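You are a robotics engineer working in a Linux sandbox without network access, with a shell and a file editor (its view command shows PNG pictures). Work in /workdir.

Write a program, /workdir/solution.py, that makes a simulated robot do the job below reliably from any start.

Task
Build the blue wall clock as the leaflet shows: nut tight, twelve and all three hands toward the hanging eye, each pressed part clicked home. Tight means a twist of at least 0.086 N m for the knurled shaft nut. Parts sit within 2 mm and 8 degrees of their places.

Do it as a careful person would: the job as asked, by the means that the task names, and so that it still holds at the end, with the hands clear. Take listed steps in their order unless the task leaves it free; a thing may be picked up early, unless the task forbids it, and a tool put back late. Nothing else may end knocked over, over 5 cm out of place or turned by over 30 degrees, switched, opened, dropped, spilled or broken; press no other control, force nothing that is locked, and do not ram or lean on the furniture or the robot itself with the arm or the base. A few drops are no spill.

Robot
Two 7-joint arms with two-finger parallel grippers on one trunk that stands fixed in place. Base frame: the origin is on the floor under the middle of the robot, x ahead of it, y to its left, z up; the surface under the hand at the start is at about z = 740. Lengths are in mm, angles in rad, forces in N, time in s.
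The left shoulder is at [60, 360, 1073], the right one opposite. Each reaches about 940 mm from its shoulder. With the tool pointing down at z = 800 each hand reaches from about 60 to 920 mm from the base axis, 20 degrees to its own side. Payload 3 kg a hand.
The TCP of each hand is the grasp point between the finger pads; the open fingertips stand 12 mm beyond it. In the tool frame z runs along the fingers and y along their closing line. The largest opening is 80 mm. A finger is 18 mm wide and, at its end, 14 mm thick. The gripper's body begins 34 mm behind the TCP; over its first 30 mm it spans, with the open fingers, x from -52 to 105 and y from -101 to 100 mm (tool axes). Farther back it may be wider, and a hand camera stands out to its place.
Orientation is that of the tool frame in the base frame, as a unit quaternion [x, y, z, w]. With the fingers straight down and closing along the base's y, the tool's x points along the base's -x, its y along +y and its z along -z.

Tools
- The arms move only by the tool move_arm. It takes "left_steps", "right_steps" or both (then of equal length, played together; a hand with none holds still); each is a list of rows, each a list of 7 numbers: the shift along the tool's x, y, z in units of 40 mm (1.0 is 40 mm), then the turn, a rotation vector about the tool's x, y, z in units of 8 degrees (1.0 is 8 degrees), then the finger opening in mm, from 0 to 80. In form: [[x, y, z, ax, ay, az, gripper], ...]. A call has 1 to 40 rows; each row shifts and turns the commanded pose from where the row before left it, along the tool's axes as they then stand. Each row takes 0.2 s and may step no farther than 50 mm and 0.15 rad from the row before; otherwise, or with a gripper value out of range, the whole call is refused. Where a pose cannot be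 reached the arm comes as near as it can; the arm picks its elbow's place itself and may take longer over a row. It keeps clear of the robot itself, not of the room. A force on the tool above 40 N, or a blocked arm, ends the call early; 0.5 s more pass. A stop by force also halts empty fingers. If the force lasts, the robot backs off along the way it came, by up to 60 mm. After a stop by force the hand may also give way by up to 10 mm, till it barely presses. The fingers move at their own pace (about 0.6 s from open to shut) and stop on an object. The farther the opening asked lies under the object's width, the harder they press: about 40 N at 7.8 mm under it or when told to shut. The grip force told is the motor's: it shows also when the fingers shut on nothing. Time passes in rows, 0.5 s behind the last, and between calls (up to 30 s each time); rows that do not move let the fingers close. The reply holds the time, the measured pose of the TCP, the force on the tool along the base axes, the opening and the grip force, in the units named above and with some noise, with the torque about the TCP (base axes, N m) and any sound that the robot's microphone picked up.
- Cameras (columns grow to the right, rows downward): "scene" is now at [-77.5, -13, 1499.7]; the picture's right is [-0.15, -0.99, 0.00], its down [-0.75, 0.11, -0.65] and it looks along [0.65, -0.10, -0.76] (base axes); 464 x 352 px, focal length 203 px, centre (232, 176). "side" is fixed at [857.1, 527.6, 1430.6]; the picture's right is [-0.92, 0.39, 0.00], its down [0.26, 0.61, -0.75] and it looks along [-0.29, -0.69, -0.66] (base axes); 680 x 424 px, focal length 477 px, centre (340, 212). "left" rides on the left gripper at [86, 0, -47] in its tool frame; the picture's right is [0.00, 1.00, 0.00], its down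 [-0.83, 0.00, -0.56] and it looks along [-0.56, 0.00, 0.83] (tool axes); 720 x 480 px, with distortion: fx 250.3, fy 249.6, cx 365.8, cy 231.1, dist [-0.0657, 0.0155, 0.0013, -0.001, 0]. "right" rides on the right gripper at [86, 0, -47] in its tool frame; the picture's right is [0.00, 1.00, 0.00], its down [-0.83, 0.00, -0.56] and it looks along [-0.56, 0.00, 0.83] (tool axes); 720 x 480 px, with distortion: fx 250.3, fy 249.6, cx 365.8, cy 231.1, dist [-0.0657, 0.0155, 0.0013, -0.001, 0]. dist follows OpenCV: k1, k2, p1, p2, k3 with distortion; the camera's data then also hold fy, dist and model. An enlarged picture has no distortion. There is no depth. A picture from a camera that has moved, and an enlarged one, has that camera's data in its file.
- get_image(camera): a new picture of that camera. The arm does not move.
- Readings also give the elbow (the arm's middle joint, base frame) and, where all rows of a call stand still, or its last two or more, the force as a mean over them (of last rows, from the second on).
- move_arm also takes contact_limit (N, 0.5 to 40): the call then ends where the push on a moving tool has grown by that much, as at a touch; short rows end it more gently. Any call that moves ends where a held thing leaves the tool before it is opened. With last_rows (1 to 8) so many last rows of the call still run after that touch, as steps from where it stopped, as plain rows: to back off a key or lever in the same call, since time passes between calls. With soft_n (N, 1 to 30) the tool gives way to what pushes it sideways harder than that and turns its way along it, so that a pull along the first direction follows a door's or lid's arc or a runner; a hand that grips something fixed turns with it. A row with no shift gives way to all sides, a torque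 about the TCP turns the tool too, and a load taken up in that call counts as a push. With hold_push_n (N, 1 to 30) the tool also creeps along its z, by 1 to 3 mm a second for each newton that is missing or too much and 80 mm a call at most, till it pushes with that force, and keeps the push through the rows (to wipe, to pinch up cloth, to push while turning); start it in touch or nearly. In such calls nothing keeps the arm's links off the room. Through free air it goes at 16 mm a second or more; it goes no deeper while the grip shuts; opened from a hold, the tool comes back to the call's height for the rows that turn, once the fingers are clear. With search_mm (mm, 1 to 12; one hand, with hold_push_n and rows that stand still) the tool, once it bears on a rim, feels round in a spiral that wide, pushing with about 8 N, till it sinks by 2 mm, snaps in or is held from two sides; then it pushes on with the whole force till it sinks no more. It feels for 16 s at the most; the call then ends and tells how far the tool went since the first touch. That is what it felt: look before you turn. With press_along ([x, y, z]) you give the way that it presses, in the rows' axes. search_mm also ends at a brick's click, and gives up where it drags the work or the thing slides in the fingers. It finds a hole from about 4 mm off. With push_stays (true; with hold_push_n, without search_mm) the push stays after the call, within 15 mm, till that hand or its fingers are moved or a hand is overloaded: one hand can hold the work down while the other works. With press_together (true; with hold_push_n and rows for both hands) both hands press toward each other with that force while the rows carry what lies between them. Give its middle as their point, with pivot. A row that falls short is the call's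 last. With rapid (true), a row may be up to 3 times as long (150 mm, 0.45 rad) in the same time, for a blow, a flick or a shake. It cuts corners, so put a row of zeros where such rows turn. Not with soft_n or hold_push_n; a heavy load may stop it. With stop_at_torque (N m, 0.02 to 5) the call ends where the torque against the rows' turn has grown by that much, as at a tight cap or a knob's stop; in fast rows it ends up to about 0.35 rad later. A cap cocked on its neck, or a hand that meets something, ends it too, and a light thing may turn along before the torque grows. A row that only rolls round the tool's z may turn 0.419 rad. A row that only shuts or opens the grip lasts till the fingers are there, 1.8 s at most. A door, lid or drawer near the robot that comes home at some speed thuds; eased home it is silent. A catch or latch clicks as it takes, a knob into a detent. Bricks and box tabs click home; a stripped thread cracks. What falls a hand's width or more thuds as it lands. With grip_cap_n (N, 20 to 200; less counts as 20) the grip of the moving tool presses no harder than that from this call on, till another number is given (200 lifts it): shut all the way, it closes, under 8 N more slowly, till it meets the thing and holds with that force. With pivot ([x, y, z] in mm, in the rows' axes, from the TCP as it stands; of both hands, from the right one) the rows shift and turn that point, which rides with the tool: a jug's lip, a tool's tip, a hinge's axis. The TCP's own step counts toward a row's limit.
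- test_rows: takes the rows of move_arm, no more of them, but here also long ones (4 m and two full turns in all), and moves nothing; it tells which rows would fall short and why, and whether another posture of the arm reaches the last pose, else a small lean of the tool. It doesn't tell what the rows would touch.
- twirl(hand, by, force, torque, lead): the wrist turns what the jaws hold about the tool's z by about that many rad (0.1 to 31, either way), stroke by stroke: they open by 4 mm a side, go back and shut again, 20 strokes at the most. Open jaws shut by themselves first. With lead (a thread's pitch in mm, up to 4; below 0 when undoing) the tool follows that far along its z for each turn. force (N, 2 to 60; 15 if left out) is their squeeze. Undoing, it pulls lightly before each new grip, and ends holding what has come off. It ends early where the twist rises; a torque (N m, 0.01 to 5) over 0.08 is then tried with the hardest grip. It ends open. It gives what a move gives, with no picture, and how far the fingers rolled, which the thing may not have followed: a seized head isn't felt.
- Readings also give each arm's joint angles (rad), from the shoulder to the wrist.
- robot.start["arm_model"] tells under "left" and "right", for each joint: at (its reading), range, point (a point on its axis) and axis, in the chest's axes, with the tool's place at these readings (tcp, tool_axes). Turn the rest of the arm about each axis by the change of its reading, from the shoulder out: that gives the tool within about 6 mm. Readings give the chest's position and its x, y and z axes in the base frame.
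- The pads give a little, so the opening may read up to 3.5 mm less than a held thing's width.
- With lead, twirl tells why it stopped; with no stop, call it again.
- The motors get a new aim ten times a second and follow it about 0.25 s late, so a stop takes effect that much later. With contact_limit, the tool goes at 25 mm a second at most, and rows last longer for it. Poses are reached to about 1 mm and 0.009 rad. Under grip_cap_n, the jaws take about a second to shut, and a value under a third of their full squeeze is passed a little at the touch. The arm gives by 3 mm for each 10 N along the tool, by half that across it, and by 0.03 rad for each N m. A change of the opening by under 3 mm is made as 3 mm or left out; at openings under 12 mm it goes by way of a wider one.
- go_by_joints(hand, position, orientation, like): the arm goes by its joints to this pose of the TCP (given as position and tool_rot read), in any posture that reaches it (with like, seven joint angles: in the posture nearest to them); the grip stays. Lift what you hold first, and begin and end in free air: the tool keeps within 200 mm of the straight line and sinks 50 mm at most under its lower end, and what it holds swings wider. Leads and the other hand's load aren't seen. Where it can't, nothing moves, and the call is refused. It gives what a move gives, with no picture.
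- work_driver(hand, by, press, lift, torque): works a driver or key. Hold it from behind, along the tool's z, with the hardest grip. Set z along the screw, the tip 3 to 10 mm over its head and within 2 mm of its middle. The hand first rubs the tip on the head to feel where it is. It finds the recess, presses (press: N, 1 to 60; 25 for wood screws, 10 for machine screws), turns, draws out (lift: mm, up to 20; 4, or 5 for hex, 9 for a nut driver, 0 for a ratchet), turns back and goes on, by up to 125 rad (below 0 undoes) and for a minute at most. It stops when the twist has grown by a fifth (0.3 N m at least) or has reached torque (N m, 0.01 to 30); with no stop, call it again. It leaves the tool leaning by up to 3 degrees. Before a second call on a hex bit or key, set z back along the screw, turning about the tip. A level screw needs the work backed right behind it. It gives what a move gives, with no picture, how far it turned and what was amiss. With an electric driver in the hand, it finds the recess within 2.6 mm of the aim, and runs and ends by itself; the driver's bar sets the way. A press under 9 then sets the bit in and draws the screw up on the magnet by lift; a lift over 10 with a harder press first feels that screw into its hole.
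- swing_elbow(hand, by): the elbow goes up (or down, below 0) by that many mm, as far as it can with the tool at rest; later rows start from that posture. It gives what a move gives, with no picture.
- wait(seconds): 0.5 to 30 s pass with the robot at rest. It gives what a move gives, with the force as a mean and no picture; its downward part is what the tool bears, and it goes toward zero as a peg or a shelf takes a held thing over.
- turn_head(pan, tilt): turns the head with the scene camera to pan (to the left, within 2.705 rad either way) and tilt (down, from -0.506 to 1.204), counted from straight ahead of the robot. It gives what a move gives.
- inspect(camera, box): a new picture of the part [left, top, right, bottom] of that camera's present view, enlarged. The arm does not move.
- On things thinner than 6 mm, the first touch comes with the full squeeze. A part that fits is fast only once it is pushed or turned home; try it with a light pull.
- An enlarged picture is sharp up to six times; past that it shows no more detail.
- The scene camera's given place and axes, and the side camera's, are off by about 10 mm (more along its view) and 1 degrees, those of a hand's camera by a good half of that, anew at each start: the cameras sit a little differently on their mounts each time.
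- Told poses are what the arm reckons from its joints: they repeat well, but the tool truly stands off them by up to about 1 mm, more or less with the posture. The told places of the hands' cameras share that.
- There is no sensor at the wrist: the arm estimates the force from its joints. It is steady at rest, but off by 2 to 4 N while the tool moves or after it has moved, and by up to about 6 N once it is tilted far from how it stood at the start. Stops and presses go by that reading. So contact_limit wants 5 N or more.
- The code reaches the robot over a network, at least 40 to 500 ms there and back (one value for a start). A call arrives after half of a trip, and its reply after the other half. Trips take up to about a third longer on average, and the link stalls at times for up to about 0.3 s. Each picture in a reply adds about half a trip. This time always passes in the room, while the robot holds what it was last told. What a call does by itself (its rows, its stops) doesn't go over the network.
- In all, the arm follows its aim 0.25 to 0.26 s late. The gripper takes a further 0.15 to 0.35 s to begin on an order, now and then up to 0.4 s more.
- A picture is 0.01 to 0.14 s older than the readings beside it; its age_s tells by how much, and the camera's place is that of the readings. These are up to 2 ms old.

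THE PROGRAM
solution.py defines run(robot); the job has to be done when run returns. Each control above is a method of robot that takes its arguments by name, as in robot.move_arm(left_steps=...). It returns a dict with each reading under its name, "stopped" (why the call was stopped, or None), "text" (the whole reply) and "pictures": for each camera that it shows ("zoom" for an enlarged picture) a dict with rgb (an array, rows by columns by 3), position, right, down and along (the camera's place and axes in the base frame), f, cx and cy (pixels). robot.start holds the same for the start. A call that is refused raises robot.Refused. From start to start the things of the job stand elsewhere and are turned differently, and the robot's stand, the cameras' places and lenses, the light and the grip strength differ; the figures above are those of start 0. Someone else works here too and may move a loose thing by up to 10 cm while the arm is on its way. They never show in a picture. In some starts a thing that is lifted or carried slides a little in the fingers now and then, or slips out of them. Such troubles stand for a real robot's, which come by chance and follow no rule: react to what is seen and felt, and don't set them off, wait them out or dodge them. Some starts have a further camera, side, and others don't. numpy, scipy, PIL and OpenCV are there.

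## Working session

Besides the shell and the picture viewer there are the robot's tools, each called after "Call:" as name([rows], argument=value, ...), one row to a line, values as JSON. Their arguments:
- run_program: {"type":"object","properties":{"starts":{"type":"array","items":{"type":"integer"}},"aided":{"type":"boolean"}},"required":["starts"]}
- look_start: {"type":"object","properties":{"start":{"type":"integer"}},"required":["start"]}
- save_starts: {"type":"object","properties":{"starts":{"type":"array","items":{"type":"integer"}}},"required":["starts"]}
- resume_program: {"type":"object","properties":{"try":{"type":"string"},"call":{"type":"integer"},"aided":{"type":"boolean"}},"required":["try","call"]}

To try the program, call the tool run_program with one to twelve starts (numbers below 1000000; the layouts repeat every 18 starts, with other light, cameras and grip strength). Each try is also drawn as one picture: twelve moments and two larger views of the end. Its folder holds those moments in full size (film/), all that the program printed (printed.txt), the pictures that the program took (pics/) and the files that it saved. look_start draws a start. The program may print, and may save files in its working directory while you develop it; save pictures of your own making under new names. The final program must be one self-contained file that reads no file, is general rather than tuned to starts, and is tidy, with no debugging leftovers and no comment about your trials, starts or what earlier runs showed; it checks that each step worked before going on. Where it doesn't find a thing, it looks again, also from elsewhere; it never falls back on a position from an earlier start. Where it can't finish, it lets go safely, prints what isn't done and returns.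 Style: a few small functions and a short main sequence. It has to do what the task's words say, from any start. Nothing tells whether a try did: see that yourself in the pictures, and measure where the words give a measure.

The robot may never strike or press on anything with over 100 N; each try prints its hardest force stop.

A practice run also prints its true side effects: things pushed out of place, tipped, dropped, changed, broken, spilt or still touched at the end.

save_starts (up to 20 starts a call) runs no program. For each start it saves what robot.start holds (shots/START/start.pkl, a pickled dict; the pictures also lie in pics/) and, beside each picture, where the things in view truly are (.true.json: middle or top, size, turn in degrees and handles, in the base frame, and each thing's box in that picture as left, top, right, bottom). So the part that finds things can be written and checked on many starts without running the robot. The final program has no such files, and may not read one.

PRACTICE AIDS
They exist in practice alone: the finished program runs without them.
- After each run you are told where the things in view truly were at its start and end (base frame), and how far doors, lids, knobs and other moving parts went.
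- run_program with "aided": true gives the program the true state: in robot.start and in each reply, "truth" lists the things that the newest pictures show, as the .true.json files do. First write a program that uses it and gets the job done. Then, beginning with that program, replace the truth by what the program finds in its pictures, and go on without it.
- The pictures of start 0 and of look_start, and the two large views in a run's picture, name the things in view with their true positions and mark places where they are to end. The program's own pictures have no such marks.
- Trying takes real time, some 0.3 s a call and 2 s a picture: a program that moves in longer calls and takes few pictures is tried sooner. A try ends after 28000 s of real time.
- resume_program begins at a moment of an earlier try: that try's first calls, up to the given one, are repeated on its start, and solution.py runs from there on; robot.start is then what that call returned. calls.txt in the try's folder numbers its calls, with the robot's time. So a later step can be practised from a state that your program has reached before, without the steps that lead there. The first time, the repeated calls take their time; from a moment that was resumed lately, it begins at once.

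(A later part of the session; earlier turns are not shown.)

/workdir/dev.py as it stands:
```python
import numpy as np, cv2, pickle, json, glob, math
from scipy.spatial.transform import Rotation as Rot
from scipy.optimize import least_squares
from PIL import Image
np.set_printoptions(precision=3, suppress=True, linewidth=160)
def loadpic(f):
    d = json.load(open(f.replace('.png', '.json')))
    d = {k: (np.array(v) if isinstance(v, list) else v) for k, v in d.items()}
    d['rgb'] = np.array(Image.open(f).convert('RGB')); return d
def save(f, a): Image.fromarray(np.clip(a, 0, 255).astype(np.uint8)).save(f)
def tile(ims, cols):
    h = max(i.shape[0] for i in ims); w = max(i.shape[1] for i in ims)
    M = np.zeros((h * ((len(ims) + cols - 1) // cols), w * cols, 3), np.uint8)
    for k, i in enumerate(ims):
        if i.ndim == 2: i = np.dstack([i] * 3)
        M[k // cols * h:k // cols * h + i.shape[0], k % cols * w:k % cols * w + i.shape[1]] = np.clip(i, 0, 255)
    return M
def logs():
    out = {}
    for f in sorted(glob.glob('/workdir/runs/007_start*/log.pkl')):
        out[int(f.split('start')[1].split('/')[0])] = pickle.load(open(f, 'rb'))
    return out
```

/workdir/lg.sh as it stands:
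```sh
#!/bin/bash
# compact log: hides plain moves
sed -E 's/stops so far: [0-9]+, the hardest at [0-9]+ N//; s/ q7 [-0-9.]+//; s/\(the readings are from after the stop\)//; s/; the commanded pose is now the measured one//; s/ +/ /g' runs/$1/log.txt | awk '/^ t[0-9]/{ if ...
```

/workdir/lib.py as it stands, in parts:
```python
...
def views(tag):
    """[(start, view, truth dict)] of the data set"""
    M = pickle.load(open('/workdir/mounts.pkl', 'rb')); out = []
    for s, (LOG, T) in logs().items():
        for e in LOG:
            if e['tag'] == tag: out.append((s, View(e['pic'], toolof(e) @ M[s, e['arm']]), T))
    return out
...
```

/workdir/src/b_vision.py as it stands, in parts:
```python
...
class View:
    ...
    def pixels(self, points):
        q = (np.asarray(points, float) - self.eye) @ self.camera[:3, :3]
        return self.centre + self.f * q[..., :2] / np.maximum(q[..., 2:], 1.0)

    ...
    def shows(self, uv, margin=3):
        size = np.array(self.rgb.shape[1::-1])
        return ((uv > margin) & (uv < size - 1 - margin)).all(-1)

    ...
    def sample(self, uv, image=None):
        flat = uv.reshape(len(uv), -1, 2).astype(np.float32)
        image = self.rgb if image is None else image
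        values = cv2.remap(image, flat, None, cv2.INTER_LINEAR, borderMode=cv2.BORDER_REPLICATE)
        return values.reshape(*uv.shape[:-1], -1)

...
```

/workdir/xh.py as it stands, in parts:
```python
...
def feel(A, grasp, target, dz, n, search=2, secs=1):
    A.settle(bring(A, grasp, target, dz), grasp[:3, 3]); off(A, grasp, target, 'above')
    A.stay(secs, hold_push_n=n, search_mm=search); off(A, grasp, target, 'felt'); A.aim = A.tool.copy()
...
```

Call:
resume_program(try="011_start12", call=159, aided=true)

```text
start 12: the program ran to its end; ended at 588 s after 147 calls; force stops 3, the hardest at 44 N; side effects: none; picture: runs/013_start12/film.png
truly, at the start (base frame, mm): wooden clock case middle [607.0, 100.0, 751.0], turned -76.0 degrees; rubber shaft washer middle [418.0, 298.0, 760.0], turned -88.0 degrees; blue dial pan middle [610.0, 314.0, 760.0], turned -72.0 degrees; brass shaft washer middle [421.0, 243.0, 760.0], turned -88.0 degrees; quartz clock movement middle [412.0, 58.0, 759.0], turned -92.0 degrees; clock battery middle [374.0, 274.0, 756.0], turned 109.0 degrees; knurled shaft nut middle [423.0, 189.0, 762.0], turned -88.0 degrees; hour stud middle [392.0, -21.0, 761.0], turned -90.0 degrees; hour stud middle [348.0, -21.0, 761.0], turned -90.0 degrees; hour stud middle [392.0, -65.0, 761.0], turned -90.0 degrees; hour stud middle [348.0, -65.0, 761.0], turned -90.0 degrees; short clock hand middle [362.0, -118.0, 760.0], turned -90.0 degrees; long clock hand middle [371.0, -173.0, 760.0], turned -90.0 degrees; sweep hand middle [367.0, -228.0, 761.0], turned -90.0 degrees; glazed clock bezel middle [522.0, -114.0, 747.0], turned -94.0 degrees; dial rest middle [610.0, 314.0, 746.0], turned -72.0 degrees
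truly, at the end (base frame, mm): wooden clock case middle [608.0, 99.0, 751.0], turned -91.0 degrees; blue dial pan middle [594.0, 99.0, 772.0], turned -91.0 degrees; brass shaft washer middle [595.0, 99.0, 766.0], turned -92.0 degrees; knurled shaft nut middle [594.0, 99.0, 770.0], turned 117.0 degrees; hour stud middle [392.0, -65.0, 761.0], turned -90.0 degrees; hour stud middle [348.0, -65.0, 761.0], turned -90.0 degrees; short clock hand middle [609.0, 99.0, 775.0], turned -90.0 degrees; long clock hand middle [618.0, 99.0, 778.0], turned -91.0 degrees; sweep hand middle [614.0, 99.0, 782.0], turned -91.0 degrees; glazed clock bezel middle [594.0, 99.0, 782.0], turned -91.0 degrees; knurled pillar nut middle [535.0, -523.0, 827.0], turned -90.0 degrees; damaged dark wheel middle [470.0, -420.0, 787.0], turned -90.0 degrees; train bridge middle [535.0, -610.0, 818.0], turned -90.0 degrees; wheel block middle [510.0, -420.0, 750.0], turned -90.0 degrees; dial rest middle [610.0, 314.0, 746.0], turned -72.0 degrees; spring barrel middle [535.0, -568.0, 789.0], turned -90.0 degrees
```

```bash
cd /workdir; ./lg.sh 013_start12 260
```

```text
time: 391.7
left_position: [587.3, 99.3, 779.9]
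left_tool_rot: [0.9, 0.435, 0.011, -0.005]
left_force: [-0.2, 0.6, 1.4]
left_mean force: [-0.74, 0.38, 1.37]
left_moment: [-0.17, 0.0, -0.3]
left_gripper_width: 27.7
left_gripper_force: 0.1
left_joint angles: [0.021, 0.661, 0.421, 2.028, -0.545, 0.555, -1.407]
left_elbow: [312.9, 321.2, 1276.0]
right_position: [450.4, -449.3, 999.9]
right_tool_rot: [0.0, 1.0, 0.0, 0.0]
right_force: [0.1, 0.5, 0.4]
right_mean force: [0.11, 0.52, 0.41]
right_moment: [0.0, -0.15, 0.05]
right_gripper_width: 80.0
right_gripper_force: 0.1
right_joint angles: [0.049, -0.361, -0.278, 2.639, -0.129, 0.857, -0.126]
right_elbow: [24.1, -384.0, 1396.9]
chest position: [-0.1, -0.1, 1072.9]
chest axes: [[1.0, 0.0, 0.0], [0.0, 1.0, 0.0], [0.0, 0.0, 1.0]]
head pan, tilt: [-0.019, 0.918]

fingers rolled: 14.992
strokes: 6 {'stopped': None, 'time': 391.7, 'left_position': [587.3, 99.3, 779.9], 'left_tool_rot': [0.9, 0.435, 0.011, -0.005], 'left_force': [-0.2, 0.6, 1.4], 'left_mean force': [-0.74, 0.38, 1.37], 'left_moment': [-0.17, 0.0, -0.3], 'left_gripper_width': 27
TRUTH [('wooden clock', [601.0, 99.0, 751.0], -91.0, 0, [740.0, 763.0]), ('knurled shaf', [588.0, 100.0, 770.0], 142.0, 0, [767.0, 773.0]), ('knurled pill', [535.0, -523.0, 827.0], -90.0, 0, [821.0, 834.0])]
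M [0.11, -0.01, -0.4]
 t404.7 l [587.50 100.10 779.80 | 69.1 0.2 -0.1] w16.3/0 g43 F [-1.4 0.8 1.2] | stopped in row 3 (left hand): the torque grew by the amount asked
M [-0.16, -0.13, -0.42]
TRUTH [('wooden clock', [601.0, 100.0, 751.0], -91.0, 0, [740.0, 763.0]), ('brass shaft ', [587.0, 100.0, 766.0], -92.0, 0, [766.0, 767.0]), ('knurled shaf', [588.0, 100.0, 770.0], 135.0, 0, [767.0, 773.0])]
M wait [-0.16, -0.1, -0.41]
M [-0.13, 0.07, -0.19]
TRUTH [('wooden clock', [601.0, 100.0, 751.0], -91.0, 0, [740.0, 763.0]), ('brass shaft ', [588.0, 100.0, 766.0], -92.0, 0, [766.0, 767.0]), ('knurled shaf', [588.0, 100.0, 770.0], 129.0, 0, [767.0, 773.0])]
M wait [-0.13, 0.07, -0.19]
M [0.0, 0.1, -0.26]
TRUTH [('wooden clock', [601.0, 100.0, 751.0], -91.0, 0, [740.0, 763.0]), ('brass shaft ', [588.0, 100.0, 766.0], -92.0, 0, [765.0, 767.0]), ('knurled shaf', [588.0, 100.0, 770.0], 123.0, 0, [767.0, 773.0])]
M wait [0.01, 0.09, -0.25]
M [-0.14, 0.18, -0.32]
TRUTH [('wooden clock', [602.0, 99.0, 751.0], -91.0, 0, [740.0, 763.0]), ('brass shaft ', [588.0, 99.0, 766.0], -92.0, 0, [765.0, 767.0]), ('knurled shaf', [588.0, 100.0, 770.0], 117.0, 0, [767.0, 772.0])]
dialD [588.12 99.68 766.01 | -73.7 -0.0 -0.0] 0.3 in hand [-22.22 2.04 -110.80 | -88.8 -0.1 0.0]
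dialD [588.18 99.65 766.06 | -91.0 -0.0 0.0] 1.0 in hand [-22.18 2.01 -110.76 | -106.2 -0.1 0.0]
==== pick short
short1 [346.69 -117.85 760.65 | -90.3 0.0 -0.0] 1.0 in hand [-61.52 1.29 -60.54 | -90.5 0.0 -0.0]
short2 [346.64 -117.45 760.02 | -90.3 0.0 0.0] 0.68 in hand [-1.16 0.96 -29.68 | -90.1 0.0 0.0]
short3 [346.83 -117.31 760.03 | -90.9 0.0 0.0] 0.8 in hand [-0.07 -0.00 -11.97 | -90.7 0.1 0.0]
short4 [346.87 -117.11 808.23 | -91.0 0.2 0.0] 0.88 in hand [-0.13 0.10 -11.97 | -90.8 0.2 0.1]
dialEshort [588.36 99.80 766.00 | -91.0 -0.0 0.0] 0.99 in hand [-40.56 0.70 -80.10 | -90.5 0.1 -0.1]
 offset above [0.23 0.17 12.53 | 0.1 0.1 -0.2] w10.4/0 g42 F [ 0.2 -0.3 1.3] 
 t448.9 l [587.70 99.80 785.90 | -0.1 -0.2 -0.2] w10.4/0 g44 F [-0.6 -0.9 1.5] the left tool went since the first touch: [-1.6, 0.4, -6.0] | heard: snap | | stopped in row 5 (left hand): it sank and bears again, or is held from two sides
 offset felt [-0.03 -0.74 0.63 | 0.1 -0.0 0.3]
short5 [589.29 99.80 773.04 | -90.3 -0.0 0.3] 0.6 in hand [1.57 0.07 -12.87 | -90.2 0.3 0.2]
 offset 8 [-0.03 -0.74 0.63 | 0.1 -0.0 0.3] w10.4/0 g44 F [-3.1 0.9 7.3] 
 offset 15 [-0.03 -0.64 0.53 | 0.1 -0.0 0.3] w10.4/0 g43 F [-5.7 2.2 14. ] 
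 offset 25 [0.19 -0.51 -0.07 | 0.1 -0.1 0.4] w10.4/0 g43 F [-7.8 3.7 21.9] 
 offset 35 [0.28 -0.21 -0.47 | 0.1 -0.1 0.4] w10.4/0 g43 F [-9.4 5.3 31.2] 
 t456.5 l [589.60 99.80 784.80 | -0.1 -0.3 -0.2] w10.4/0 g43 F [-3.6 1.3 6.5] | stopped in row 4 (left hand): the force on the tool passed its limit at 44 N 
 offset 40 [-0.07 1.19 -0.47 | 0.1 -0.0 0.4]
short6 [590.36 99.77 773.36 | -90.2 -0.0 0.4] 0.68 in hand [0.69 0.03 -11.45 | -90.2 0.3 0.1]
short7 [588.36 99.81 774.56 | -90.0 -0.0 0.0] 0.71 in hand [-1.24 0.89 -35.23 | -90.0 0.3 -0.3]
hand in seat [-0.00 -0.00 1.26 | 1.0 0.0 -0.0]
TRUTH [('blue dial pa', [590.0, 100.0, 772.0], -91.0, 0, [758.0, 786.0]), ('short clock ', [605.0, 100.0, 775.0], -90.0, 0, [773.0, 776.0]), ('long clock h', [371.0, -173.0, 760.0], -90.0, 0, [759.0, 762.0]), ('sweep hand', [367.0, -228.0, 761.0], -90.0, 0, [7
==== pick long
long1 [346.99 -172.60 759.54 | -90.3 0.0 -0.0] 0.97 in hand [-60.51 0.58 -62.46 | -90.5 0.1 0.2]
long2 [346.94 -172.48 759.77 | -90.1 0.0 -0.0] 0.89 in hand [0.13 -0.02 -30.23 | -89.9 0.1 0.2]
long3 [346.75 -172.70 759.77 | -89.7 0.0 0.0] 0.84 in hand [-0.21 0.02 -12.73 | -89.5 0.1 0.2]
long4 [346.28 -173.27 807.67 | -89.7 0.1 -0.0] 0.75 in hand [-0.17 0.05 -12.73 | -89.5 0.2 0.2]
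dialElong [590.13 99.84 765.92 | -91.0 -0.0 0.0] 0.97 in hand [-38.36 -0.40 -80.89 | -90.0 0.2 0.0]
 offset above [-0.21 0.50 8.25 | -0.1 0.1 0.2] w8.9/0 g43 F [-0.5 0.8 1.7] 
 t488.0 l [589.80 100.00 789.90 | -1.5 -0.5 -0.2] w8.9/0 g44 F [-0.4 -0.4 2. ] the left tool went since the first touch: [-0.8, 0.3, -2.2] | heard: snap | | stopped in row 5 (left hand): it sank and bears again, or is held from two sides
 offset felt [-0.16 -0.39 0.35 | -0.1 0.0 0.7]
long5 [591.50 99.94 776.11 | -91.3 0.0 0.7] 0.65 in hand [1.63 0.04 -13.80 | -89.9 0.3 0.4]
 offset 8 [-0.16 -0.39 0.35 | -0.1 0.0 0.7] w8.9/0 g43 F [-2.9 0.9 7.8] 
 offset 15 [-0.17 -0.29 0.35 | -0.1 0.0 0.7] w8.9/0 g43 F [-5.5 2.3 14.4] 
 offset 25 [0.02 0.31 -0.45 | -0.1 0.0 0.7] w8.9/0 g43 F [-8.2 3.8 21.5] 
 offset 35 [0.15 0.64 -1.25 | -0.1 -0.1 0.8] w8.9/0 g43 F [-10.1 5. 30.5] 
 t495.7 l [591.90 99.90 788.30 | -1.5 -0.6 -0.3] w8.9/0 g43 F [-3.3 1.5 5.5] | stopped in row 4 (left hand): the force on the tool passed its limit at 42 N 
 offset 40 [-0.07 1.73 -1.25 | -0.1 -0.1 0.8]
long6 [593.85 99.77 775.56 | -91.2 -0.1 0.8] 0.7 in hand [1.82 0.00 -12.75 | -89.8 0.3 0.2]
long7 [590.13 99.84 777.22 | -90.7 -0.0 0.0] 0.66 in hand [-1.64 -0.17 -35.47 | -89.3 0.4 -0.6]
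hand in seat [-0.00 0.00 0.40 | 0.3 -0.0 -0.0]
TRUTH [('blue dial pa', [592.0, 100.0, 772.0], -91.0, 0, [758.0, 786.0]), ('short clock ', [606.0, 100.0, 775.0], -90.0, 0, [773.0, 776.0]), ('long clock h', [615.0, 99.0, 778.0], -91.0, 0, [776.0, 779.0]), ('sweep hand', [367.0, -228.0, 761.0], -90.0, 0, [759
==== pick sweep
sweep1 [346.25 -227.96 759.81 | -90.3 0.0 -0.0] 0.91 in hand [-61.70 1.20 -63.13 | -90.5 0.0 0.3]
sweep2 [346.18 -227.74 760.38 | -90.4 0.0 0.0] 0.8 in hand [-0.54 0.90 -29.72 | -90.2 0.1 0.4]
sweep3 [345.94 -227.69 760.38 | -90.4 0.0 0.0] 0.75 in hand [-0.08 0.03 -12.02 | -90.2 0.1 0.4]
sweep4 [346.44 -227.07 808.08 | -90.4 0.2 0.0] 0.9 in hand [-0.08 0.04 -12.02 | -90.2 0.3 0.4]
dialEsweep [591.91 99.90 765.81 | -91.0 -0.0 0.0] 0.94 in hand [-38.77 0.06 -81.15 | -90.1 -0.1 0.1]
 offset above [-0.60 0.50 5.17 | -0.2 0.5 0.4] w7.4/0 g42 F [-0.8 1.1 2.5] 
 t526.1 l [592.60 100.20 793.30 | -0.9 0.0 0.2] w7.4/0 g43 F [-0.9 0.7 3.1] the left tool went since the first touch: [0.0, 0.1, -0.8] | heard: snap | | stopped in row 5 (left hand): it sank and bears again, or is held from two sides
 offset felt [-0.40 0.60 1.17 | -0.2 0.5 0.4]
sweep5 [592.45 100.26 781.35 | -91.1 0.5 0.4] 0.82 in hand [-0.13 0.04 -11.95 | -90.2 0.4 0.5]
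 offset 8 [-0.40 0.60 1.17 | -0.2 0.5 0.4] w7.4/0 g44 F [-2.3 1.7 7. ] 
 offset 15 [-0.30 0.73 1.07 | -0.2 0.5 0.5] w7.4/0 g43 F [-5.6 3.5 15.4] 
 offset 25 [-0.21 0.95 0.97 | -0.2 0.5 0.6] w7.4/0 g43 F [-8.2 4.9 22. ] 
 offset 35 [-0.20 2.18 -0.53 | -0.2 0.4 0.7] w7.4/0 g43 F [-8.4 6.2 29.1] 
 t534.0 l [594.80 100.00 791.60 | -0.9 -0.5 0.1] w7.4/0 g43 F [-3.1 1.4 5.9] heard: pop | | stopped in row 4 (left hand): the force on the tool passed its limit at 42 N 
 offset 40 [-0.22 2.90 -0.53 | -0.2 0.4 0.8]
sweep6 [596.41 100.07 779.93 | -91.3 0.4 0.8] 0.79 in hand [1.54 0.10 -11.68 | -90.5 0.4 0.5]
 t537.3 l [594.80 100.00 791.60 | -0.9 -0.5 0.1] w12.5/12 g0 F [-1.3 0.5 2.3] heard: snap | 
sweep7 [591.91 99.90 782.85 | -91.1 -0.0 0.0] 0.75 in hand [-3.18 -0.04 -34.23 | -90.3 -0.0 -0.3]
hand in seat [0.00 0.00 2.74 | -0.2 0.0 -0.0]
TRUTH [('blue dial pa', [595.0, 100.0, 772.0], -91.0, 0, [758.0, 786.0]), ('short clock ', [610.0, 100.0, 775.0], -91.0, 0, [773.0, 776.0]), ('long clock h', [618.0, 99.0, 778.0], -92.0, 0, [776.0, 779.0]), ('sweep hand', [615.0, 99.0, 782.0], -91.0, 0, [780.0
==== pick bezel
bezel1 [521.82 -114.92 740.34 | -94.0 -0.0 -0.0] 0.7 in hand [18.68 -0.27 -65.03 | -0.2 -0.1 0.1]
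bezel2 [521.85 -114.66 740.95 | -93.9 0.0 -0.0] 0.79 in hand [77.62 -0.48 -31.41 | -0.1 -0.1 0.1]
bezel3 [521.95 -114.86 740.96 | -93.7 0.0 -0.0] 0.85 in hand [78.28 -0.10 -15.09 | 0.1 -0.1 0.1]
bezel4 [522.48 -114.44 789.12 | -93.5 -0.1 -0.1] 0.58 in hand [78.30 -0.04 -15.11 | 0.2 -0.1 -0.0]
bezel5 [522.24 -113.44 789.37 | -93.7 0.4 -0.3] 0.64 in hand [77.33 -0.31 -14.86 | 0.1 0.4 -0.2]
dialG [594.88 99.60 766.10 | -91.2 -0.0 0.0] 0.83 in hand [77.82 2.19 -93.29 | -0.0 -0.2 0.1]
 offset above [0.43 -0.31 19.84 | -0.1 0.3 -0.5] w7.4/0 g43 F [-1.3 0.1 -0.3] 
 t567.2 l [594.20 177.20 791.10 | -91.1 -0.6 -0.1] w7.4/0 g43 F [0.5 0.6 1.2] | stopped in row 23 (left hand): the force on the tool changed by as much as was asked; the commanded pose now lies on the row's line, as far along as the tool got
 offset touch [0.14 0.43 2.19 | -0.1 -0.1 -0.3]
bezel6 [593.01 100.17 777.31 | -91.1 -0.9 -0.8] 0.91 in hand [76.90 0.22 -14.53 | -0.0 -0.3 -0.6]
TRUTH [('blue dial pa', [594.0, 100.0, 772.0], -91.0, 0, [758.0, 786.0]), ('glazed clock', [593.0, 99.0, 783.0], -91.0, 0, [776.0, 791.0]), ('dial rest', [610.0, 314.0, 746.0], -72.0, 0, [740.0, 752.0])]
bezel7 [593.21 99.50 777.38 | -91.0 -0.1 0.4] 0.72 in hand [0.99 -0.03 -39.82 | -89.9 -0.0 0.7]
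 t577.9 l [592.20 99.50 802.20 | -1.3 0.2 -0.0] w59.7/60 g0 F [-0.1 0.8 3.4] | stopped in row 9 (left hand): the force on the tool changed by as much as was asked; the commanded pose now lies on the row's line, as far along as the tool got
 offset tip [0.40 0.25 24.39 | 89.7 0.2 -0.0]
 offset 8 [0.59 0.47 24.29 | 89.7 0.1 -0.0] w59.9/60 g0 F [-0.7 1.1 6.6] 
 offset 15 [0.69 0.80 24.09 | 89.7 0.0 0.0] w59.9/60 g0 F [-1.8 2.8 14.6] 
 offset 25 [0.75 1.53 23.99 | 89.8 -0.1 0.1] w59.9/60 g0 F [-4.4 4.3 23.3] 
 t583.7 l [593.30 99.10 800.90 | -1.1 -0.1 0.1] w59.9/60 g0 F [-7.7 5.2 28.9] heard: snap | 
 offset 35 [0.75 1.43 23.09 | 89.8 -0.1 0.1]
bezel8 [594.29 98.96 775.14 | -91.2 -0.5 0.5] 0.9 in hand [3.13 -0.30 -120.45 | -90.0 -0.4 0.7]
TRUTH [('blue dial pa', [594.0, 99.0, 772.0], -91.0, 0, [758.0, 786.0]), ('short clock ', [609.0, 99.0, 775.0], -90.0, 0, [773.0, 776.0]), ('long clock h', [618.0, 99.0, 778.0], -91.0, 0, [776.0, 779.0]), ('sweep hand', [614.0, 99.0, 782.0], -91.0, 0, [780.0, 
```

```bash
cd /workdir
grep -n "rolled" runs/012_start12/log.txt runs/011_start12/log.txt | cut -c1-400; cat runs/012_start12/printed.txt | head; grep -n "twirl" runs/013_start12/calls.txt; sed -n 1,12p runs/013_start12/log.txt | cut -c1-250; grep -n "^M\|^  t4[01]" runs/013_start12/log.txt | cut -c1-200
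```

```text
runs/012_start12/log.txt:2:  t393.1 l [586.80 100.60 779.70 | 110.5 -0.5 -1.1] w27.7/0 g0 F [-1.2 -0.8  0.7] q7 -3.31 stops so far: 1, the hardest at 40 N | fingers rolled: 17.104 | strokes: 6
runs/011_start12/log.txt:48:  t266.4 l [590.30 97.20 781.70 | -165.8 0.7 -0.7] w26.8/0 g0 F [ 0.3 -0.4  0.2] q7 -2.07 stops so far: 1, the hardest at 40 N | fingers rolled: 6.301 | strokes: 3
runs/011_start12/log.txt:54:  t296.9 l [588.90 97.70 781.30 | -167.3 0.7 -0.7] w27.7/0 g0 F [-0.2 -0.3  1.4] q7 -2.05 stops so far: 1, the hardest at 40 N | fingers rolled: 6.301 | strokes: 4
runs/011_start12/log.txt:60:  t328.1 l [588.20 97.90 780.50 | -168.3 0.9 -0.5] w27.7/0 g0 F [-0.9  0.4  0.3] q7 -2.04 stops so far: 1, the hardest at 40 N | fingers rolled: 6.301 | strokes: 4
151:151 266.4 s twirl
154:154 296.9 s twirl
157:157 328.1 s twirl
161:161 391.7 s twirl
  t391.7 l [587.30 99.30 779.90 | -128.4 1.4 0.0] w27.7/0 g0 F [-0.2  0.6  1.4] q7 -1.41 stops so far: 1, the hardest at 40 N | fingers rolled: 14.992 | strokes: 6
time: 391.7
left_position: [587.3, 99.3, 779.9]
left_tool_rot: [0.9, 0.435, 0.011, -0.005]
left_force: [-0.2, 0.6, 1.4]
left_mean force: [-0.74, 0.38, 1.37]
left_moment: [-0.17, 0.0, -0.3]
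left_gripper_width: 27.7
left_gripper_force: 0.1
left_joint angles: [0.021, 0.661, 0.421, 2.028, -0.545, 0.555, -1.407]
left_elbow: [312.9, 321.2, 1276.0]
right_position: [450.4, -449.3, 999.9]
29:  t400.1 l [587.60 99.80 780.20 | 74.9 0.3 0.0] w16.5/0 g43 F [-0.9 -0.5  1.5] q7 1.58 stops so far: 1, the hardest at 40 N
30:  t401.5 l [587.60 99.80 780.20 | 74.9 0.3 0.0] w16.5/0 g43 F [-0.8 -0.6  1.6] q7 1.58 stops so far: 1, the hardest at 40 N
31:  t403.3 l [587.60 99.80 780.00 | 74.9 0.2 -0.1] w16.5/0 g44 F [-8.1  3.  19.4] q7 1.58 stops so far: 1, the hardest at 40 N
32:M [0.11, -0.01, -0.4]
33:  t404.7 l [587.50 100.10 779.80 | 69.1 0.2 -0.1] w16.3/0 g43 F [-1.4  0.8  1.2] q7 1.49 stops so far: 1, the hardest at 40 N | stopped in row 3 (left hand): the torque grew by the amount asked; th
34:M [-0.16, -0.13, -0.42]
36:  t406.9 l [587.50 100.10 779.80 | 69.0 0.2 -0.1] w16.3/0 g44 F [-1.5  1.9  1.2] q7 1.49 stops so far: 1, the hardest at 40 N
37:M wait [-0.16, -0.1, -0.41]
38:  t409.3 l [587.40 100.00 779.30 | 64.3 0.2 -0.4] w16.5/0 g43 F [-8.   5.9 19. ] q7 1.42 stops so far: 1, the hardest at 40 N
39:M [-0.13, 0.07, -0.19]
41:  t411.6 l [587.50 100.00 779.30 | 64.3 0.2 -0.4] w16.5/0 g43 F [-7.7  5.8 18.8] q7 1.42 stops so far: 1, the hardest at 40 N
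42:M wait [-0.13, 0.07, -0.19]
43:  t414.0 l [587.70 99.90 779.20 | 59.1 0.2 -0.3] w16.3/0 g43 F [-8.   4.9 18.8] q7 1.34 stops so far: 1, the hardest at 40 N
44:M [0.0, 0.1, -0.26]
46:  t416.3 l [587.80 99.90 779.20 | 59.1 0.2 -0.3] w16.3/0 g43 F [-7.7  4.7 18.5] q7 1.34 stops so far: 1, the hardest at 40 N
47:M wait [0.01, 0.09, -0.25]
48:  t418.7 l [588.00 99.70 779.10 | 54.0 0.2 -0.2] w16.3/0 g43 F [-8.6  6.1 21. ] q7 1.26 stops so far: 1, the hardest at 40 N
49:M [-0.14, 0.18, -0.32]
```

```bash
cd /workdir
cat > t18.py <<'E'
from lib import *
ims=[]
V=views('surveyz')
print([(s,v.rgb.shape,round(v.f),v.eye.round()) for s,v,T in V][:4], len(V))
def plan(v,z=752,res=2):
    X,Y=np.meshgrid(np.arange(800,230,-res),np.arange(620,-620,-res),indexing='ij')
    P=np.stack([X,Y,X*0+z],-1); uv=v.pixels(P)
    return v.sample(uv)*v.shows(uv)[...,None]
for s in sorted({s for s,_,_ in V}):
    a=[plan(v) for t,v,T in V if t==s]
    im=a[0].copy(); h=im.shape[1]//2; im[:,h:]=a[1][:,h:]
    ims.append(im)
save('/tmp/a.png',tile(ims,2))
E
python3 t18.py
```

```text
[(18, (482, 720, 3), 233, array([ 487.,  299., 1129.])), (18, (482, 720, 3), 233, array([ 490., -257., 1122.])), (19, (482, 720, 3), 233, array([ 493.,  290., 1113.])), (19, (482, 720, 3), 233, array([ 492., -263., 1135.]))] 16
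```

View /tmp/a.png

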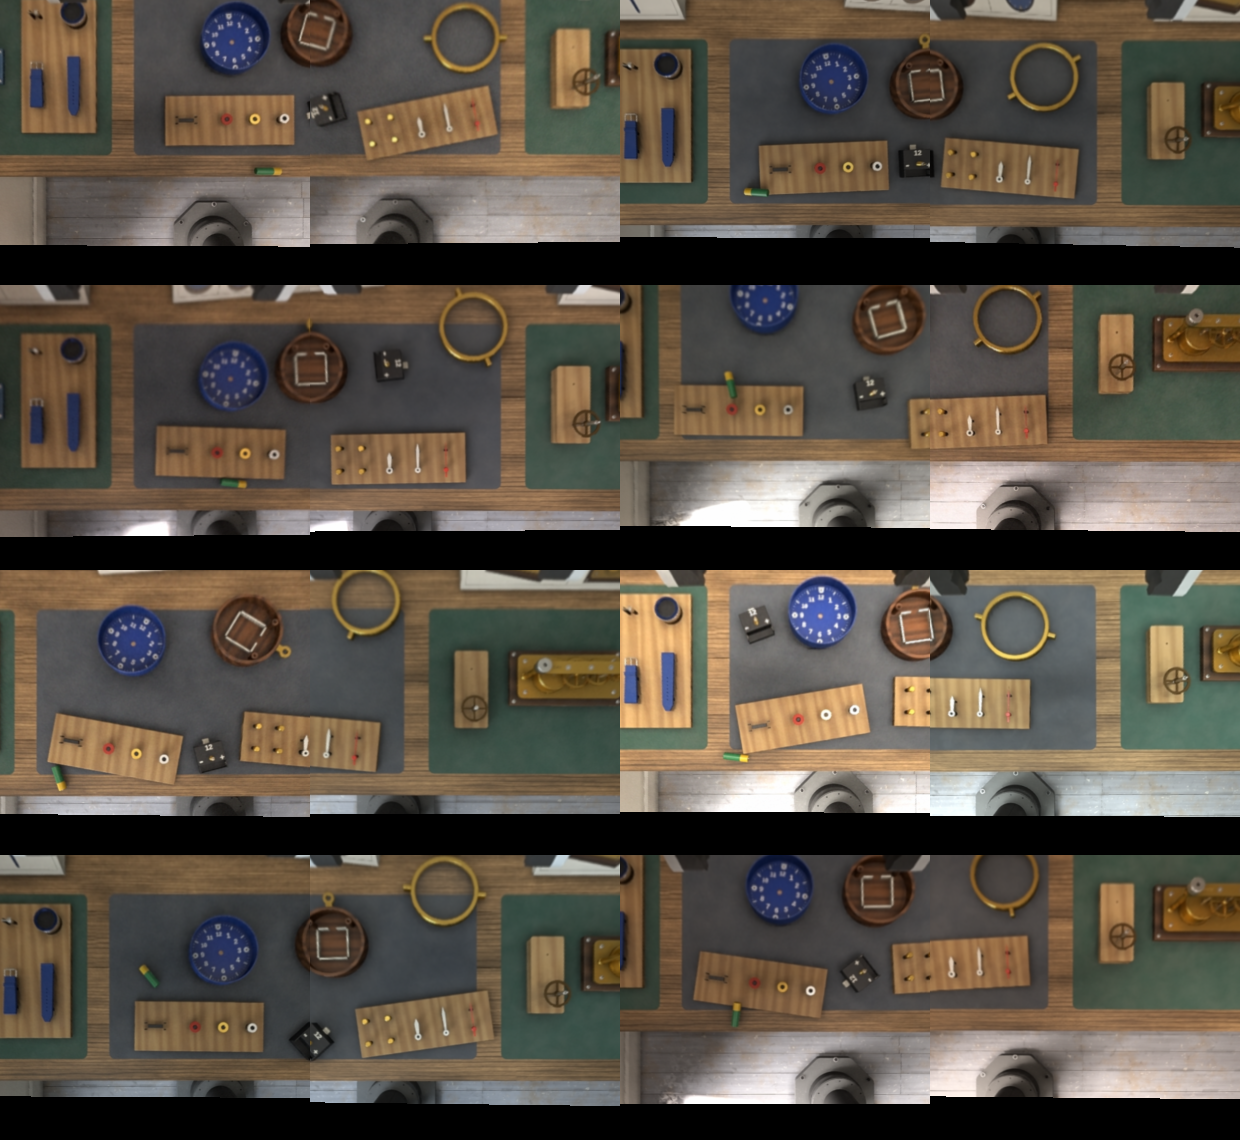

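```bash
cd /workdir && cat reach.py; python3 - <<'E'
from lib import *
ims=[]
for s in range(18):
    f=glob.glob(f'shots/{s}/pics/*side.png')
    if f and len(ims)<2: ims.append(loadpic(f[0])['rgb']); print(s)
for f in sorted(glob.glob('runs/013_start12/film/*'))[-4:]: print(f)
ims+= [np.array(Image.open(f).convert('RGB'))[:424,:680] for f in sorted(glob.glob('runs/013_start12/film/*.png'))[-2:]]
save('/tmp/a.png',tile(ims,2))
E
```

```text
from lib import *
S={'L':np.array([60,360.]),'R':np.array([60,-360.])}
ims=[]
def things(s):
    T={}
    for f in glob.glob(f'shots/{s}/pics/*.true.json'):
        for t in json.load(open(f))['things']: T[t['name'],tuple(t['centre'])]=t
    return list(T.values())
if __name__=='__main__':
  for s in range(18):
    T=things(s); g=lambda n:[t for t in T if t['name']==n][0]
    P=lambda t,x=0,y=0:carry(pose(*t['centre'],t['yaw']),(x,y,0))[:2]
    case=g('wooden clock case'); c=P(case,0,-13.5)
    d=lambda a,*pts:max(norm(p-S[a]) for p in pts)
    out={}
    for n,dy in (('quartz clock movement',-5),('clock battery',0),('knurled shaft nut',0),('short clock hand',-15),('long clock hand',-23),('sweep hand',-19)):
        out[n.split()[0]]=min((round(d(a,P(g(n),0,dy),c)),a) for a in S)
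    st=[P(t) for t in T if t['name']=='hour stud']
    out['stud']=min((round(max(d(a,*st),d(a,*[P(case,x,y-13.5) for x,y in((47,0),(-47,0),(0,47),(0,-47))]))),a) for a in S)
    out['dial']=min((round(d(a,P(g('blue dial pan'),63*math.cos(t),63*math.sin(t)),P(case,63*math.cos(t),63*math.sin(t)-13.5))),a) for a in S for t in np.arange(0,6.28,.1))
    out['bezel']=min((round(d(a,P(g('glazed clock bezel'),u,0),P(case,v,-13.5))),a) for a in S for u in(75,-75) for v in (75,-75))
    print(s,c.round(),' '.join(f'{k}:{v[0]}{v[1]}'+('!' if v[0]>775 else '') for k,v in out.items()))
    im=np.full((300,480,3),255,np.uint8); Q=lambda p:(int((560-p[1])*.45),int((930-p[0])*.45))
    for a in S: cv2.circle(im,Q(S[a]),int(775*.45),(255,150,150))
    for t in T:
        w,h=t['size'][0]/2,t['size'][1]/2
        if 'case' in t['name']: cv2.circle(im,Q(c),int(68*.45),(120,60,0),2); cv2.circle(im,Q(P(t,0,72)),5,(120,60,0),2)
        elif 'dial pan' in t['name']: cv2.circle(im,Q(P(t)),int(64*.45),(0,0,255),1)
        elif 'bezel' in t['name']: cv2.circle(im,Q(P(t)),int(67*.45),(200,160,0),1); cv2.line(im,Q(P(t,83)),Q(P(t,-83)),(200,160,0))
        else: cv2.polylines(im,[np.array([Q(P(t,x,y)) for x,y in((w,h),(-w,h),(-w,-h),(w,-h))])],True,(0,0,0))
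    cv2.putText(im,str(s),(5,20),0,.7,(255,0,0),2); cv2.rectangle(im,(0,0),(479,299),(0,0,0)); ims.append(im)
  save('/tmp/a.png',tile(ims,4))
0
1
runs/013_start12/film/08_539s.png
runs/013_start12/film/09_539s.png
runs/013_start12/film/10_567s.png
runs/013_start12/film/11_588s.png
```

View /tmp/a.png

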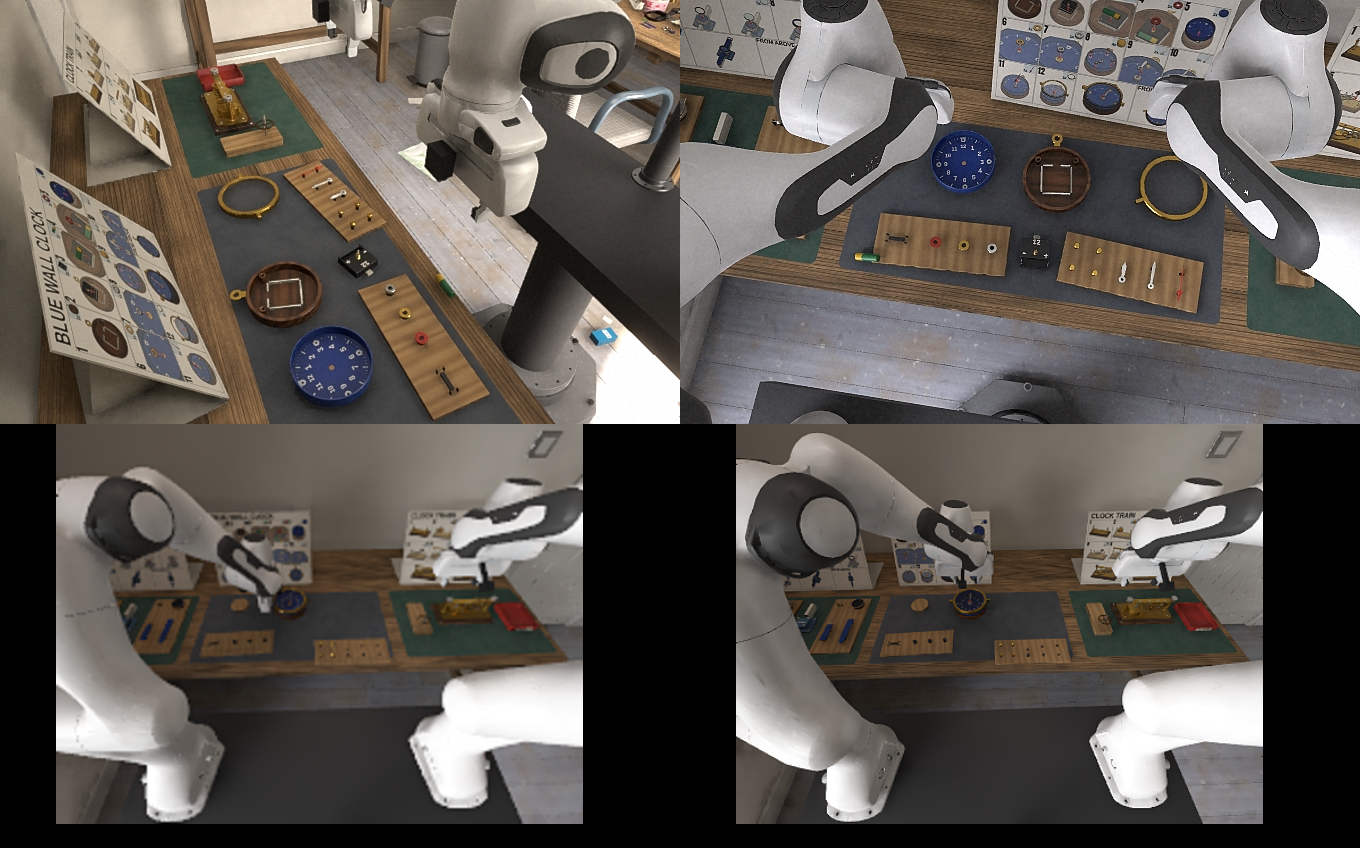

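```bash
cd /workdir && python3 reach.py; grep -h "l \[" runs/0{08,09,10}_start*/log.txt | python3 -c "
import sys,re,math
best=[]
for l in sys.stdin:
    m=re.search(r'\[(\S+) (\S+) (\S+) ',l); x,y,z=map(float,m.groups()); best.append((round(math.hypot(x-60,y-360)),z,l[:170].strip()))
for b in sorted(best)[-3:]: print(b)"
```

```text
0 [737. -12.] quartz:761R clock:761R knurled:761R short:761R long:761R sweep:761R stud:796R! dial:710L bezel:712R
1 [631.   8.] quartz:670L clock:670L knurled:670L short:670L long:674L sweep:679R stud:708L dial:607L bezel:650R
2 [687. 211.] quartz:645L clock:645L knurled:645L short:645L long:645L sweep:645L stud:691L dial:655L bezel:704L
3 [558.   9.] quartz:609L clock:609L knurled:609L short:619R long:619R sweep:619R stud:650L dial:546L bezel:573R
4 [633.  -3.] quartz:675R clock:675R knurled:675R short:675R long:675R sweep:675R stud:716R dial:615L bezel:642R
5 [716. 135.] quartz:693L clock:693L knurled:693L short:693L long:693L sweep:712L stud:738L dial:630L bezel:779R!
6 [730.  86.] quartz:724L clock:724L knurled:724L short:724L long:724L sweep:724L stud:761L dial:662L bezel:774L
7 [583.  45.] quartz:610L clock:610L knurled:610L short:610L long:642L sweep:662R stud:655L dial:547L bezel:604R
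8 [679. 128.] quartz:661L clock:661L knurled:661L short:661L long:661L sweep:661L stud:707L dial:598L bezel:753L
9 [688.  27.] quartz:710L clock:710L knurled:710L short:710L long:710L sweep:710L stud:749L dial:647L bezel:711R
10 [786.  24.] quartz:799L! clock:799L! knurled:799L! short:799L! long:799L! sweep:809L! stud:843L! dial:736L bezel:787R!
11 [752.  63.] quartz:753L clock:753L knurled:753L short:753L long:770L sweep:811R! stud:795L! dial:690L bezel:772L
12 [594.  97.] quartz:595L clock:595L knurled:595L short:595L long:606L sweep:655L stud:632L dial:532L bezel:615L
13 [736. 118.] quartz:718L clock:718L knurled:718L short:718L long:718L sweep:718L stud:764L dial:655L bezel:778R!
14 [713. 145.] quartz:687L clock:687L knurled:687L short:687L long:687L sweep:696L stud:729L dial:624L bezel:774L
15 [626. -44.] quartz:648R clock:695L knurled:648R short:648R long:648R sweep:648R stud:690R dial:632L bezel:662R
16 [576. 167.] quartz:551L clock:551L knurled:551L short:551L long:594L sweep:640L stud:595L dial:518L bezel:620L
17 [728. 108.] quartz:714L clock:714L knurled:714L short:714L long:714L sweep:723L stud:757L dial:651L bezel:776R!
(712, 781.4, 't27.6 l [689.50 28.20 781.40 | 8.3 -0.1 -0.4] w55.1/0 g39 F [-0.8  0.2  0.3] q7 0.66')
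(712, 812.0, 't51.4 l [688.50 26.40 812.00 | 8.1 -0.1 0.1] w33.9/34 g0 F [-0.4  0.  -1.5] q7 0.67')
(726, 830.5, 't24.0 l [706.50 29.60 830.50 | 7.7 -0.2 -0.2] w55.1/0 g40 F [ 0.3  1.6 -2.3] q7 0.64')
```

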